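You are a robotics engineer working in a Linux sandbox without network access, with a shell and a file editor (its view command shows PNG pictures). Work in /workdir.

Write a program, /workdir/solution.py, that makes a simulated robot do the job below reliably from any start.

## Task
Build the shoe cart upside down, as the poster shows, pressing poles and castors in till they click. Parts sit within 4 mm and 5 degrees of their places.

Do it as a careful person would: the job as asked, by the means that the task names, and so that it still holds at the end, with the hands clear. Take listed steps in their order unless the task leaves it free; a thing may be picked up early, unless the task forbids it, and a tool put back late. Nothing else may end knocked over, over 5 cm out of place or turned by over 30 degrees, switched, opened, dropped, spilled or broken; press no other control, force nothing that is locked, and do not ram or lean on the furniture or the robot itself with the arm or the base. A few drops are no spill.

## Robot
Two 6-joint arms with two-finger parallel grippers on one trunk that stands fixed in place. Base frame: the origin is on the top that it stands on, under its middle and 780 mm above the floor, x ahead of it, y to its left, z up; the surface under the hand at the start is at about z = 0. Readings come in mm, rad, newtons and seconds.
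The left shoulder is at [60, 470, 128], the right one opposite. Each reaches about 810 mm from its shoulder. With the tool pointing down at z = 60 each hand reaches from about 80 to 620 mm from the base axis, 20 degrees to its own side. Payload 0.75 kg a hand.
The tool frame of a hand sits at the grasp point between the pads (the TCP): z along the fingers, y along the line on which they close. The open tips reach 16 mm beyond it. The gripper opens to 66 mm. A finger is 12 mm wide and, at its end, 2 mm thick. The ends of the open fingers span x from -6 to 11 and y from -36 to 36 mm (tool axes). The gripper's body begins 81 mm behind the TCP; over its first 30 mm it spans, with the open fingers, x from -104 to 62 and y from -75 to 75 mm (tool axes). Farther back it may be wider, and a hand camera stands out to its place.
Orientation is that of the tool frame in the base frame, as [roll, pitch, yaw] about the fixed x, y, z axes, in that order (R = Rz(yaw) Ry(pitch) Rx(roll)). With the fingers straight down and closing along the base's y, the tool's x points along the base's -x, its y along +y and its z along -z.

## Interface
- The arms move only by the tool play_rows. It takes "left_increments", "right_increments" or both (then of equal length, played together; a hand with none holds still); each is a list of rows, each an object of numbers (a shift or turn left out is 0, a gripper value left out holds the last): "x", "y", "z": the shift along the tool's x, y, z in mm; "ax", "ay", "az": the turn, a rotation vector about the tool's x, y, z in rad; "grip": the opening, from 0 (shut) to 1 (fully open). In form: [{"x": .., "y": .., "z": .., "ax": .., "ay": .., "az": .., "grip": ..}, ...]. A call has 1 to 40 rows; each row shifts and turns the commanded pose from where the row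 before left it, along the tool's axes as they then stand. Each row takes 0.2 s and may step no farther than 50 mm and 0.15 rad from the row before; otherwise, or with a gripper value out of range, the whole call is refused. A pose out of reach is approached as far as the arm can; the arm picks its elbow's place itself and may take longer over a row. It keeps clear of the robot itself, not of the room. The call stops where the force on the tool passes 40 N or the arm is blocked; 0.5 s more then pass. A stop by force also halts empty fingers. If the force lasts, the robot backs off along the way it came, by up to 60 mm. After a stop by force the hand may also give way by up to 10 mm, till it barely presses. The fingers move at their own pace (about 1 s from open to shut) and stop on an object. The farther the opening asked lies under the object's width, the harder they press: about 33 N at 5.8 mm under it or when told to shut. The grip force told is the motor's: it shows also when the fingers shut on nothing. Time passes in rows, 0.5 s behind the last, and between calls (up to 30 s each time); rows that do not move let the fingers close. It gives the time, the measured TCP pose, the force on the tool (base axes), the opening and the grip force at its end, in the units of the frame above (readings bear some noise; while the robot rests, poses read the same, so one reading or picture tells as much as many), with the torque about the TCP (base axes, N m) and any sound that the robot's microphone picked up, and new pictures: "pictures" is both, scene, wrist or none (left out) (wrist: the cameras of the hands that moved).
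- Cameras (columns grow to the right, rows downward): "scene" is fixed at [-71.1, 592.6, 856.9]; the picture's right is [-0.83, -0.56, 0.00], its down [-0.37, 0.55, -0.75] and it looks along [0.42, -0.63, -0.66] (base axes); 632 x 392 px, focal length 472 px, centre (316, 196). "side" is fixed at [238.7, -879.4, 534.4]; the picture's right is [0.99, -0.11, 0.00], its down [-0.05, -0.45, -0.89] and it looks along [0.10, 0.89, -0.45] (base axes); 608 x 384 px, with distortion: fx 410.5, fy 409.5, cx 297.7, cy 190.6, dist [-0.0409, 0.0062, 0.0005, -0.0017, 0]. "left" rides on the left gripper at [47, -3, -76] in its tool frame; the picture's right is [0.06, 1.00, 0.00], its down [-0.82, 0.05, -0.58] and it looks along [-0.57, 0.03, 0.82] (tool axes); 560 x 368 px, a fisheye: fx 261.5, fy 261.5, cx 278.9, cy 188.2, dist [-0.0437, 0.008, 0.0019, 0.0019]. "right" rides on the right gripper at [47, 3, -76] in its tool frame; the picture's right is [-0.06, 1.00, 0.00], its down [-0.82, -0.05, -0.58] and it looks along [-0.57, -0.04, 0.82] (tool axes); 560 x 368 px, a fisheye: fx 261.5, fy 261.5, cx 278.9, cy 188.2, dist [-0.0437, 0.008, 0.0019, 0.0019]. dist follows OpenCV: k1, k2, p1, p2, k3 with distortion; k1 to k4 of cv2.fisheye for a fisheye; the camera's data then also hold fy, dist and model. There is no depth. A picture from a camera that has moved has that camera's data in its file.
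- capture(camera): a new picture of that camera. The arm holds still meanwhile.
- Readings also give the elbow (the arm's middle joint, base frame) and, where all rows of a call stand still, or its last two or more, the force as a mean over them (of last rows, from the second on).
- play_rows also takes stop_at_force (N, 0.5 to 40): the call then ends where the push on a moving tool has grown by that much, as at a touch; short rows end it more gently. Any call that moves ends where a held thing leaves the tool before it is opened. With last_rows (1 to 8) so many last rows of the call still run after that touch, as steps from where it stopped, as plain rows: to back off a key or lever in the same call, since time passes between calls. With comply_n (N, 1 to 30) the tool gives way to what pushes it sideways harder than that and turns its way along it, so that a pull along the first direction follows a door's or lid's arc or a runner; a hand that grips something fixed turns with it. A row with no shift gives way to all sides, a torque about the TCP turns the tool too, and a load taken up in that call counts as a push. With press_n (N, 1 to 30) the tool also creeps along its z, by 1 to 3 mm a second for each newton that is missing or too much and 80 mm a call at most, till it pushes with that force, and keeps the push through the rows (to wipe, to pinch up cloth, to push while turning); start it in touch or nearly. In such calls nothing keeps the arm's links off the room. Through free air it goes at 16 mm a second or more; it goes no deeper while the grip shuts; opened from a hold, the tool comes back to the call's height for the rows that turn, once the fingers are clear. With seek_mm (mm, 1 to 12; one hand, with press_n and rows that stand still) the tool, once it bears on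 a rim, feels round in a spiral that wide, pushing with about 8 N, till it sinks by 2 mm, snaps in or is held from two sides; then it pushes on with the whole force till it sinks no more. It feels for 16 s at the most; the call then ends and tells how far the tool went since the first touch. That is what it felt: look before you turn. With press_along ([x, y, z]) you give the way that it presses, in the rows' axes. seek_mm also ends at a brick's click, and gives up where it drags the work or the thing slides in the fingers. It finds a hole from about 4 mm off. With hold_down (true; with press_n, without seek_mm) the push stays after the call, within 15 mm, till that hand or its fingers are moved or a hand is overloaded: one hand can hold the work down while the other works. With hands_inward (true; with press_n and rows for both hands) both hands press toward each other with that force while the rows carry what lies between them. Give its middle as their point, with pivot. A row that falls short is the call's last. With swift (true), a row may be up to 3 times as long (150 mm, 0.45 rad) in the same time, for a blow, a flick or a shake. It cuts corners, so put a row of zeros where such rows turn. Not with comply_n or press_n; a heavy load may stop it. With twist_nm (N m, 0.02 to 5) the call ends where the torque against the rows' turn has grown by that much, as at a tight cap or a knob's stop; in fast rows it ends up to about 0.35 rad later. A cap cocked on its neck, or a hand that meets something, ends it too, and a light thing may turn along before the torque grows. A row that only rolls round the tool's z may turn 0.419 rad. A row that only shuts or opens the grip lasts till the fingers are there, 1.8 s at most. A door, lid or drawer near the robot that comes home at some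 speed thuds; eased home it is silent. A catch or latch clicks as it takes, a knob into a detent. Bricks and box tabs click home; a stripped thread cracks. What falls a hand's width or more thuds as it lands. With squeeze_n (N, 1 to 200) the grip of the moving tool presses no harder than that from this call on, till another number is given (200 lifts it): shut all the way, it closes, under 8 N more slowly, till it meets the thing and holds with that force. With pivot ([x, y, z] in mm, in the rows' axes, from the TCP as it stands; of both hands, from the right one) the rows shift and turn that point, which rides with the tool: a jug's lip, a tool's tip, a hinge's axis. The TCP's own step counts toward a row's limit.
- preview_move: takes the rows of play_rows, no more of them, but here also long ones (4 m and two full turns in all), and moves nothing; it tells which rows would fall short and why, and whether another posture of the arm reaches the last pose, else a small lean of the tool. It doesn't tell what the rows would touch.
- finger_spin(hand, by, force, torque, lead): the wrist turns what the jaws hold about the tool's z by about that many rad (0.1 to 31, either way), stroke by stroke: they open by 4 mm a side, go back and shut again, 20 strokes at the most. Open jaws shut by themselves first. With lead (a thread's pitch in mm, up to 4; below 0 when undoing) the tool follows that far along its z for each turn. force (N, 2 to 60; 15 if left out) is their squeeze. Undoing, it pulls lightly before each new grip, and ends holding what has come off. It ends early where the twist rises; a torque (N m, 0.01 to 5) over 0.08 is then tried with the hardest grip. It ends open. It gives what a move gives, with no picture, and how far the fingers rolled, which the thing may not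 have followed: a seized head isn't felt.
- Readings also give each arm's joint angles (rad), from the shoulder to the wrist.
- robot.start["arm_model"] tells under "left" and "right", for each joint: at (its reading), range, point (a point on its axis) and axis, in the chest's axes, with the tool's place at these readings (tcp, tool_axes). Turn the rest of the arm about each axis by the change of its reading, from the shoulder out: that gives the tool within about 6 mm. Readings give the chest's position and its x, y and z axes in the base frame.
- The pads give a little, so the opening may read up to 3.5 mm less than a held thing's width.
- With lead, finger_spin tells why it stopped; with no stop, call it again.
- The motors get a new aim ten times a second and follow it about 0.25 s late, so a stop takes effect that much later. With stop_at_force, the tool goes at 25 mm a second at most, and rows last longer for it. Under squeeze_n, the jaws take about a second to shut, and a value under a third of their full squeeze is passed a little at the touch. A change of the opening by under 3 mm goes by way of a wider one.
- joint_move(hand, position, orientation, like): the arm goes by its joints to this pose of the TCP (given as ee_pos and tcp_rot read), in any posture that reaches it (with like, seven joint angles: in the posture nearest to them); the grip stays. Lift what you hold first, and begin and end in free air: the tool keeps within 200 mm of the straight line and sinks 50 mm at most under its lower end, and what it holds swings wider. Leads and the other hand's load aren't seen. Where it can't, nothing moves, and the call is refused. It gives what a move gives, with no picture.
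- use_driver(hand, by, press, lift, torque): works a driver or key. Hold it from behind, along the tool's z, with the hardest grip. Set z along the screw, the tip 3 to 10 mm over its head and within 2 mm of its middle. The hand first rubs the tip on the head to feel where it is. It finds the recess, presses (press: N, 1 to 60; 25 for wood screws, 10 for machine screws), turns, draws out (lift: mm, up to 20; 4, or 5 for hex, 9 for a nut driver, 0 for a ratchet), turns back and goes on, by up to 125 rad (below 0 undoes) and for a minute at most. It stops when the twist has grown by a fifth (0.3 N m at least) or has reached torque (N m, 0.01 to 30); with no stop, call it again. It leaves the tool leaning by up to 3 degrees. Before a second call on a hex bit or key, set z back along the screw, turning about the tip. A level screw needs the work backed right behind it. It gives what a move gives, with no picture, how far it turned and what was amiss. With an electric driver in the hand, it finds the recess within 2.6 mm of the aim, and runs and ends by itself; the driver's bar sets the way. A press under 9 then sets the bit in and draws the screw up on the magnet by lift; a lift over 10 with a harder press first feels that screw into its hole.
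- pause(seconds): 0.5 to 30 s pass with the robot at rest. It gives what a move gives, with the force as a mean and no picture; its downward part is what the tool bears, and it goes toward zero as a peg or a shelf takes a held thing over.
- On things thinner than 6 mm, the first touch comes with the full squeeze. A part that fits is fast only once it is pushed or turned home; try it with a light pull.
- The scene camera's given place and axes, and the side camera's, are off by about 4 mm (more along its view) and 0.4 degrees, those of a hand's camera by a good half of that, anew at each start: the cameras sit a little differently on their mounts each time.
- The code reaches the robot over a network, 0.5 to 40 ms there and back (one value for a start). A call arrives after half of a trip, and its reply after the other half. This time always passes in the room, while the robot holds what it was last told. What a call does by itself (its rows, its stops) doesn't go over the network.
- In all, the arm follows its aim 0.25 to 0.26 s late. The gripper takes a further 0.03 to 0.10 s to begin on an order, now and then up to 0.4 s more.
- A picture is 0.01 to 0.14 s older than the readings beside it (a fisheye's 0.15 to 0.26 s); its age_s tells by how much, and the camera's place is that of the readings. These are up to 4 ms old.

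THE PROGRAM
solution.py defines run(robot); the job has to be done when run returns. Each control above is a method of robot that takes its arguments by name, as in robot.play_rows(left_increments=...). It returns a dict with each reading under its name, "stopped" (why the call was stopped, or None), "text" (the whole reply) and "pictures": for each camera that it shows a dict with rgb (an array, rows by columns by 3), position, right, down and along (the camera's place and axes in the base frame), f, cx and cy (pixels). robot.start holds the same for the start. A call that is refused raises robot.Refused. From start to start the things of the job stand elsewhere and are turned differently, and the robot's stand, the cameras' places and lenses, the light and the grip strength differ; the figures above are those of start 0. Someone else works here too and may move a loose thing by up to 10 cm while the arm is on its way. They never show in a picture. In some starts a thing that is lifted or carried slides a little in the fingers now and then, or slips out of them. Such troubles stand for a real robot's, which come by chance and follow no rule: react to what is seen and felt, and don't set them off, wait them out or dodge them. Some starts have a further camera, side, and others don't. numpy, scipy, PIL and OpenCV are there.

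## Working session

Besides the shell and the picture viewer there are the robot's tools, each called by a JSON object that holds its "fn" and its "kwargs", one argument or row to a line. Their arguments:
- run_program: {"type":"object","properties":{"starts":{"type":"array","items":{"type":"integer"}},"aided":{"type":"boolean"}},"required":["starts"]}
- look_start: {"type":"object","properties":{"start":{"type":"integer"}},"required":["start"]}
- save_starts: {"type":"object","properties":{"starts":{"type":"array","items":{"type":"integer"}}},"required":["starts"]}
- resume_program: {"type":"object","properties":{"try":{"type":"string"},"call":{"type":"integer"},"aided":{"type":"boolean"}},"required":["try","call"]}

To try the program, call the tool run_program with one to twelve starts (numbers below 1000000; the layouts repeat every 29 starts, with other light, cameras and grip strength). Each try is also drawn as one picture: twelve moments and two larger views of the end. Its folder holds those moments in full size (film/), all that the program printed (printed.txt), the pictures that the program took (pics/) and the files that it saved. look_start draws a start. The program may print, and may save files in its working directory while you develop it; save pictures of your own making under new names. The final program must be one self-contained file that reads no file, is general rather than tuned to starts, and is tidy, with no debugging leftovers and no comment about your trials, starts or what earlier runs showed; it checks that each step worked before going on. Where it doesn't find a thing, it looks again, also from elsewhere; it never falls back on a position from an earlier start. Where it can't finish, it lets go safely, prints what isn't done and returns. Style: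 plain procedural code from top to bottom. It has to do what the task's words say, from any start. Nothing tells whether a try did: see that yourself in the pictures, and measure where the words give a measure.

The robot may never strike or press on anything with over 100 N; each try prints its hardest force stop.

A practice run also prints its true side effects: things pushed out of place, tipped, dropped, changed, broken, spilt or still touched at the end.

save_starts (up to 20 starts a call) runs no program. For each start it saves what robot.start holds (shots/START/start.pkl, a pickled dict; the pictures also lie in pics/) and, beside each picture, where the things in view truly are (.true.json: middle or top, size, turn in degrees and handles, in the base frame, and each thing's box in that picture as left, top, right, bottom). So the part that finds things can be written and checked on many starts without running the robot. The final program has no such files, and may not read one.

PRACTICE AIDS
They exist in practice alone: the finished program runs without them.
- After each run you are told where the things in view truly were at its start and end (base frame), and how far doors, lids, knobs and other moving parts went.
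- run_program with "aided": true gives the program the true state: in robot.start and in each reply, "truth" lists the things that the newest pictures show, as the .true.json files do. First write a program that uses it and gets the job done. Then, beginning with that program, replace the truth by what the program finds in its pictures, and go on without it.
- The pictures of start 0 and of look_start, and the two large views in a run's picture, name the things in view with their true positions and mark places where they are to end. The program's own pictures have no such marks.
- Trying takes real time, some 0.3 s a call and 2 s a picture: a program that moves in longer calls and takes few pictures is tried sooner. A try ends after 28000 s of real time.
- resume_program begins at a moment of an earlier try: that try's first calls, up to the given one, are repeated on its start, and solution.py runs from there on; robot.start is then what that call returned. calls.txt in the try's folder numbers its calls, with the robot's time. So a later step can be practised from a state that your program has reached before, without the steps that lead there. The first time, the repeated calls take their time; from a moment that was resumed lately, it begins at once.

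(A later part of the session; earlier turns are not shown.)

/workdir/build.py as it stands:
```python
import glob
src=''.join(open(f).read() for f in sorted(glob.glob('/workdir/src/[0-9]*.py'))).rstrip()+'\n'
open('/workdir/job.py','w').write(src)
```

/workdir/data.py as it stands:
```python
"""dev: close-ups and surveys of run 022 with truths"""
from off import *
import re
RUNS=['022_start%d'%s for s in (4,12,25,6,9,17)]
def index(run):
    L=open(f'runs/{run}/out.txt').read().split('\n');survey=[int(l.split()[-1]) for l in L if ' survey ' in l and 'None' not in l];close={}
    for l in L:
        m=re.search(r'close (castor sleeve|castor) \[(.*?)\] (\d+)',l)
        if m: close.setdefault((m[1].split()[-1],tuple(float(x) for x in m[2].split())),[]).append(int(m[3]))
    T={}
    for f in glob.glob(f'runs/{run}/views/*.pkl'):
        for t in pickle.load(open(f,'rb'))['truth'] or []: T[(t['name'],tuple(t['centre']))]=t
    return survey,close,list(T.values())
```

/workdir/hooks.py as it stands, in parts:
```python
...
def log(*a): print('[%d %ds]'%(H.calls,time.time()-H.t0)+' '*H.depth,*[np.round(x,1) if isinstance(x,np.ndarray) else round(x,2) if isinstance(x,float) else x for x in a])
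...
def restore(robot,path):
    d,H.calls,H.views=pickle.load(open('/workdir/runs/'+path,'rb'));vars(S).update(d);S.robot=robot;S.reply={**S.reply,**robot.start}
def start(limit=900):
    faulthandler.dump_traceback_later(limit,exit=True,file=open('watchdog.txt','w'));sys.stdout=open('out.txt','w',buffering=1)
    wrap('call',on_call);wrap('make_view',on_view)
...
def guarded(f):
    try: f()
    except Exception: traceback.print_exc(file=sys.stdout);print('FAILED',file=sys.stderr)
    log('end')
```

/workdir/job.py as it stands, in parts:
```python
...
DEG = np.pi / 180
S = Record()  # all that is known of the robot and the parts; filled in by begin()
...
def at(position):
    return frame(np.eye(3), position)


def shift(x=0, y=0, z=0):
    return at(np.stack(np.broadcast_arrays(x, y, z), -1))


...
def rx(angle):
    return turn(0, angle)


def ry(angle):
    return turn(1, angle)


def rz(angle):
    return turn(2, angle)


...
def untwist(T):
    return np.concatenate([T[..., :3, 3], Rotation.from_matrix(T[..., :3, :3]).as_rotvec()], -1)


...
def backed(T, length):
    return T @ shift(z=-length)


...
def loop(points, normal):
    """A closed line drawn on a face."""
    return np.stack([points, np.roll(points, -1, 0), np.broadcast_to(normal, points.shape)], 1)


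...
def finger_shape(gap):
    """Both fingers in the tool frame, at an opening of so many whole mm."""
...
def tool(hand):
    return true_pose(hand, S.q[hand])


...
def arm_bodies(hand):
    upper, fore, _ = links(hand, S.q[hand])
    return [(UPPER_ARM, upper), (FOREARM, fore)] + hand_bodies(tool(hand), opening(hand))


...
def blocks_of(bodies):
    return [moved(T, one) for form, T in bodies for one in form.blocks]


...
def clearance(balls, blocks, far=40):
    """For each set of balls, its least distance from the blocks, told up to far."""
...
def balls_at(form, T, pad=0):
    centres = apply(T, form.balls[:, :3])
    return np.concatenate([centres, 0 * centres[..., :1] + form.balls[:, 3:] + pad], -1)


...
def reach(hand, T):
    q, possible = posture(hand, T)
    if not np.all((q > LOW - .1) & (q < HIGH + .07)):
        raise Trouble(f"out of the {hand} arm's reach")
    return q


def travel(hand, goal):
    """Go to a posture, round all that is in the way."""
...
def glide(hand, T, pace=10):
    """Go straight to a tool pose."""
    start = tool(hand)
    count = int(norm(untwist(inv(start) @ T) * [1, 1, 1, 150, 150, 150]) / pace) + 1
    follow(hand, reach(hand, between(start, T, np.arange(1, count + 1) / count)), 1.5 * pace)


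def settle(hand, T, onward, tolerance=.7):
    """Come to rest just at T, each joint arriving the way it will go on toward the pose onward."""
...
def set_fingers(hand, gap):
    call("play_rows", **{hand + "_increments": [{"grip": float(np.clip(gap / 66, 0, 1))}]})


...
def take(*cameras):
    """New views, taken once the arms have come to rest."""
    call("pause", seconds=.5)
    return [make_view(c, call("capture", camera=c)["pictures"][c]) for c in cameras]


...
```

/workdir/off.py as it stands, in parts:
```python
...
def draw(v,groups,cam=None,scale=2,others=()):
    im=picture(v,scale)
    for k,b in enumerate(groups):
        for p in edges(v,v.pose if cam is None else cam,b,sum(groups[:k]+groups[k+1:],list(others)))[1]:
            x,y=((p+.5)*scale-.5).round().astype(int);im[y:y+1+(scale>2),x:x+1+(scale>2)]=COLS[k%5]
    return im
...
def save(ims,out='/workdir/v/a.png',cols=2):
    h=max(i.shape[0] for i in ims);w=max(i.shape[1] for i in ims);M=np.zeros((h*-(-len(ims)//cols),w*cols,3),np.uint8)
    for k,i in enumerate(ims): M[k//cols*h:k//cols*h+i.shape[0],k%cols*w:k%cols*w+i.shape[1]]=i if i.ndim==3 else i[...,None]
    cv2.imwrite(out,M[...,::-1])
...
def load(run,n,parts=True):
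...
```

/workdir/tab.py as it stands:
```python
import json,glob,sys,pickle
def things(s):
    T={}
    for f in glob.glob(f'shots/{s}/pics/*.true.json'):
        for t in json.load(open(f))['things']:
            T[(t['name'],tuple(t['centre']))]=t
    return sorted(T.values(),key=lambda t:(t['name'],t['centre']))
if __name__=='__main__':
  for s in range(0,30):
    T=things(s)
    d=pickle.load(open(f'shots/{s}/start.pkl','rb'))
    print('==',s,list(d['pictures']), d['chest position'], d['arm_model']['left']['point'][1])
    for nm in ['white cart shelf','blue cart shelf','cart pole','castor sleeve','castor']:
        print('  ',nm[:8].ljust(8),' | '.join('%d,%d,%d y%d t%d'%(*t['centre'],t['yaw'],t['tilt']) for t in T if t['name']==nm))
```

View /workdir/v/a.png

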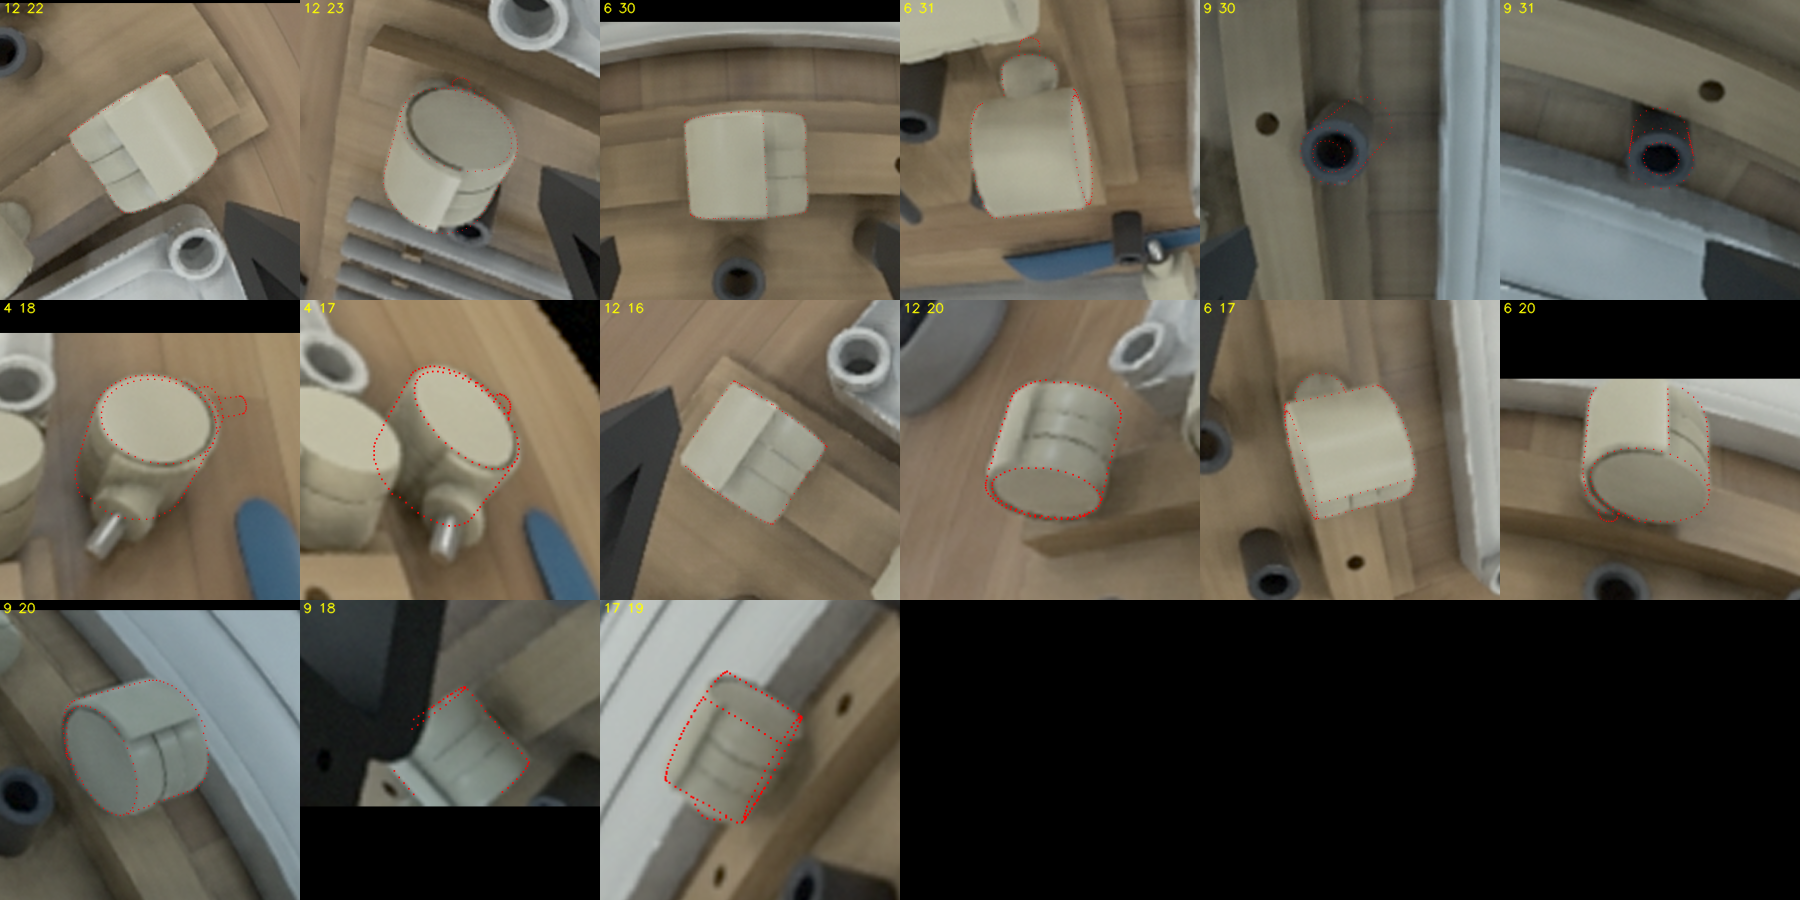

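```bash
cd /workdir; python - <<'E'
import tab,collections
print(collections.Counter((t['tilt'],t['centre'][2]) for s in range(29) for t in tab.things(s) if t['name']=='castor sleeve'))
print(sorted(collections.Counter((int(round(t['tilt']/5)*5),int(t['centre'][2])) for s in range(29) for t in tab.things(s) if t['name']=='castor').items()))
E
cat > solution.py <<'E'
import sys;sys.path.insert(0,'/workdir')
from hooks import *
def run(robot):
    start(400)
    def go():
        restore(robot,'022_start6/state_44.pkl')
        C=at([300,0,330.])
        def both(A,B,ga,gb,name):
            set_fingers('left',ga);set_fingers('right',gb)
            for h,T in (('left',A),('right',backed(B,70))): travel(h,reach(h,T))
            settle('left',A,A@shift(z=5))
            for d in (30,15,0):
                try: glide('right',backed(B,d),8)
                except Trouble as e: log(e)
                log(name,d,untwist(inv(backed(B,d))@tool('right'))*[1,1,1,57,57,57],'model room',clearance(balls_at(finger_shape(gb),tool('right'))[None],blocks_of(arm_bodies('left'))),S.reply['right_wrist_force'],S.reply['text'][:200] if d==0 else '')
            job.take('left','right','scene')
            glide('right',backed(B,70),12)
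        A=C@rz(-75*DEG)@ry(100*DEG)@rz(np.pi)
        both(A,A@shift(z=6)@rx(np.pi)@rz(np.pi/2),22,48,'crossed')
        both(A,A@shift(x=24,z=0)@rx(np.pi)@ry(20*DEG),22,36,'offset')
        both(A,A@shift(z=10)@rx(np.pi)@ry(55*DEG)@rz(np.pi/2),35,58,'angled')
    guarded(go)
E
```

```text
Counter({(0, 25.0): 49, (90, 11.0): 34, (0, 17.0): 33})
[((5, 35), 37), ((20, 28), 8), ((25, 26), 1), ((40, 12), 1), ((40, 13), 1), ((45, 33), 2), ((50, 8), 17), ((50, 10), 1), ((50, 16), 13), ((55, 16), 1), ((60, 11), 2), ((60, 12), 1), ((70, 26), 1), ((80, 25), 1), ((85, 21), 1), ((85, 28), 1), ((90, 18), 10), ((90, 22), 1), ((90, 23), 2), ((90, 26), 5), ((95, 23), 1), ((95, 25), 2), ((95, 26), 1), ((100, 25), 1), ((100, 26), 1), ((120, 31), 2), ((180, 44), 1)]
```

{"fn": "resume_program", "kwargs": {
  "try": "022_start6",
  "call": 44
}}

```text
start 6: the program ran to its end; ended at 158 s after 44 calls; force stops 0; side effects: none; picture: runs/023_start6/film.png
truly, at the start (base frame, mm): white cart shelf middle [385.0, 5.0, 17.0], turned 0.0 degrees; blue cart shelf middle [385.0, 270.0, 17.0], turned 0.0 degrees; castor sleeve middle [504.0, -212.0, 25.0], turned 80.0 degrees; castor sleeve middle [434.0, -223.0, 25.0], turned 89.0 degrees; castor sleeve middle [181.0, -150.0, 11.0], turned 92.0 degrees; castor sleeve middle [620.0, -152.0, 17.0], turned -41.0 degrees; cart pole middle [385.0, -273.0, 28.0], turned -90.0 degrees; castor middle [269.0, -173.0, 35.0], turned -90.0 degrees; cart pole middle [385.0, -313.0, 28.0], turned -90.0 degrees; castor middle [354.0, -173.0, 35.0], turned -90.0 degrees; cart pole middle [385.0, -353.0, 28.0], turned -90.0 degrees; castor middle [439.0, -173.0, 35.0], turned -90.0 degrees; cart pole middle [385.0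, -393.0, 28.0], turned -90.0 degrees; castor middle [673.0, -128.0, 11.0], turned -74.0 degrees; sponge middle [290.0, 500.0, 16.0]; spray bottle trigger middle [616.0, 462.0, 225.0], turned to -0.0 degrees (shut 0.0, open 20.0)
truly, at the end (base frame, mm): white cart shelf middle [385.0, 5.0, 17.0], turned 0.0 degrees; blue cart shelf middle [385.0, 270.0, 17.0], turned 0.0 degrees; castor sleeve middle [504.0, -212.0, 25.0], turned 80.0 degrees; castor sleeve middle [434.0, -223.0, 25.0], turned 89.0 degrees; castor sleeve middle [181.0, -150.0, 11.0], turned 92.0 degrees; castor sleeve middle [620.0, -152.0, 17.0], turned -41.0 degrees; cart pole middle [385.0, -273.0, 28.0], turned -90.0 degrees; castor middle [269.0, -173.0, 35.0], turned -90.0 degrees; cart pole middle [385.0, -313.0, 28.0], turned -90.0 degrees; castor middle [354.0, -173.0, 35.0], turned -90.0 degrees; cart pole middle [385.0, -353.0, 28.0], turned -90.0 degrees; castor middle [439.0, -173.0, 35.0], turned -90.0 degrees; cart pole middle [385.0, -393.0, 28.0], turned -90.0 degrees; castor middle [673.0, -128.0, 11.0], turned -74.0 degrees; first cart wheel pair middle [271.0, -173.0, 59.0], turned to -0.0 degrees (shut 0.0, open 360.0); second cart wheel pair middle [356.0, -173.0, 59.0], turned to -0.0 degrees (shut 0.0, open 360.0)
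truly, parts that move: spray bottle trigger turns from 0 (shut) to 20 (open) degrees: -0 at the start, -0 to -0 on the way, -0 at the end; first cart wheel pair turns from 0 (shut) to 360 (open) degrees: -0 at the start, -0 to -0 on the way, -0 at the end; second cart wheel pair turns from 0 (shut) to 360 (open) degrees: -0 at the start, -0 to -0 on the way, -0 at the end; third cart wheel pair turns from 0 (shut) to 360 (open) degrees: -0 at the start, -0 to -0 on the way, -0 at the end
```

```bash
cd /workdir; cat runs/023*/out.txt | cut -c1-400
```

```text
[52 115s] crossed 30 [ 0.   0.   1.7  0.1 -0.1  0.2] model room [14.7] [-2.6, -3.0, -0.2] 
[53 117s] crossed 15 [ 0.7  1.2  0.7 -0.   0.   0.1] model room [8.4] [-3.1, -4.3, -0.5] 
[54 118s] crossed 0 [ 0.6 -0.   1.1  0.2  0.1 -0.1] model room [6.7] [-2.5, -3.3, 1.0] time_s: 118.5
left_ee_pos: [301.1, 3.8, 333.7]
left_tcp_rot: [3.033, -1.4, -1.22]
left_wrist_force: [-1.1, 2.0, -0.2]
left_wrist_torque: [-0.04, 0.03, -0.03]
left_finger_gap: 22.0
left_grasp_force: 0.
[66 136s] offset 30 [ 2.2 -0.1  2.   0.3  0.3 -0.4] model room [5.3] [-2.2, -1.4, -0.6] 
[67 138s] offset 15 [ 2.7  8.9 -6.5 -1.1  0.2 -0.5] model room [3.2] [-2.5, -13.7, -4.0] 
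[68 140s] offset 0 [  7.   15.1 -14.3  -2.5   0.6  -1. ] model room [2.8] [1.1, -23.8, -5.6] time_s: 135.8
left_ee_pos: [314.9, 13.1, 343.1]
left_tcp_rot: [3.028, -1.417, -1.176]
left_wrist_force: [-1.5, 19.9, 3.5]
left_wrist_torque: [-0.16, -0.1, 0.25]
left_finger_gap: 23.0
left_grasp_force:
[81 164s] angled 30 [-1.   0.7 -0.5  0.3 -0.3  0. ] model room [20.2] [0.8, -0.2, -3.0] 
[82 166s] angled 15 [ 0.6 -0.9  0.6  0.4 -0.3 -0.1] model room [7.6] [-0.1, -0.4, -2.6] 
[83 167s] angled 0 [ 0.2  0.2  1.9  0.4 -0.5  0. ] model room [4.] [0.8, -0.4, -3.1] time_s: 154.0
left_ee_pos: [300.6, 4.6, 336.2]
left_tcp_rot: [3.007, -1.405, -1.192]
left_wrist_force: [-1.0, 3.7, -0.4]
left_wrist_torque: [-0.01, -0.03, -0.12]
left_finger_gap: 34.8
left_grasp_force
[88 175s] end
```

```bash
cd /workdir
ls runs/023_start6/views; cat > t15b.py <<'E'
from data import *
ims=[]
for n in (16,17,19,20,22,23):
    v=load('023_start6',n);b=v.arms;v.arms=[];ims.append(draw(v,[b[2:3]],None,1) if 0 else cv2.resize(draw(v,[b[2:3]],None,2),None,fx=.8,fy=.8,interpolation=cv2.INTER_AREA))
save(ims,cols=2)
E
python t15b.py
```

```text
016.pkl
017.pkl
018.pkl
019.pkl
020.pkl
021.pkl
022.pkl
023.pkl
024.pkl
```

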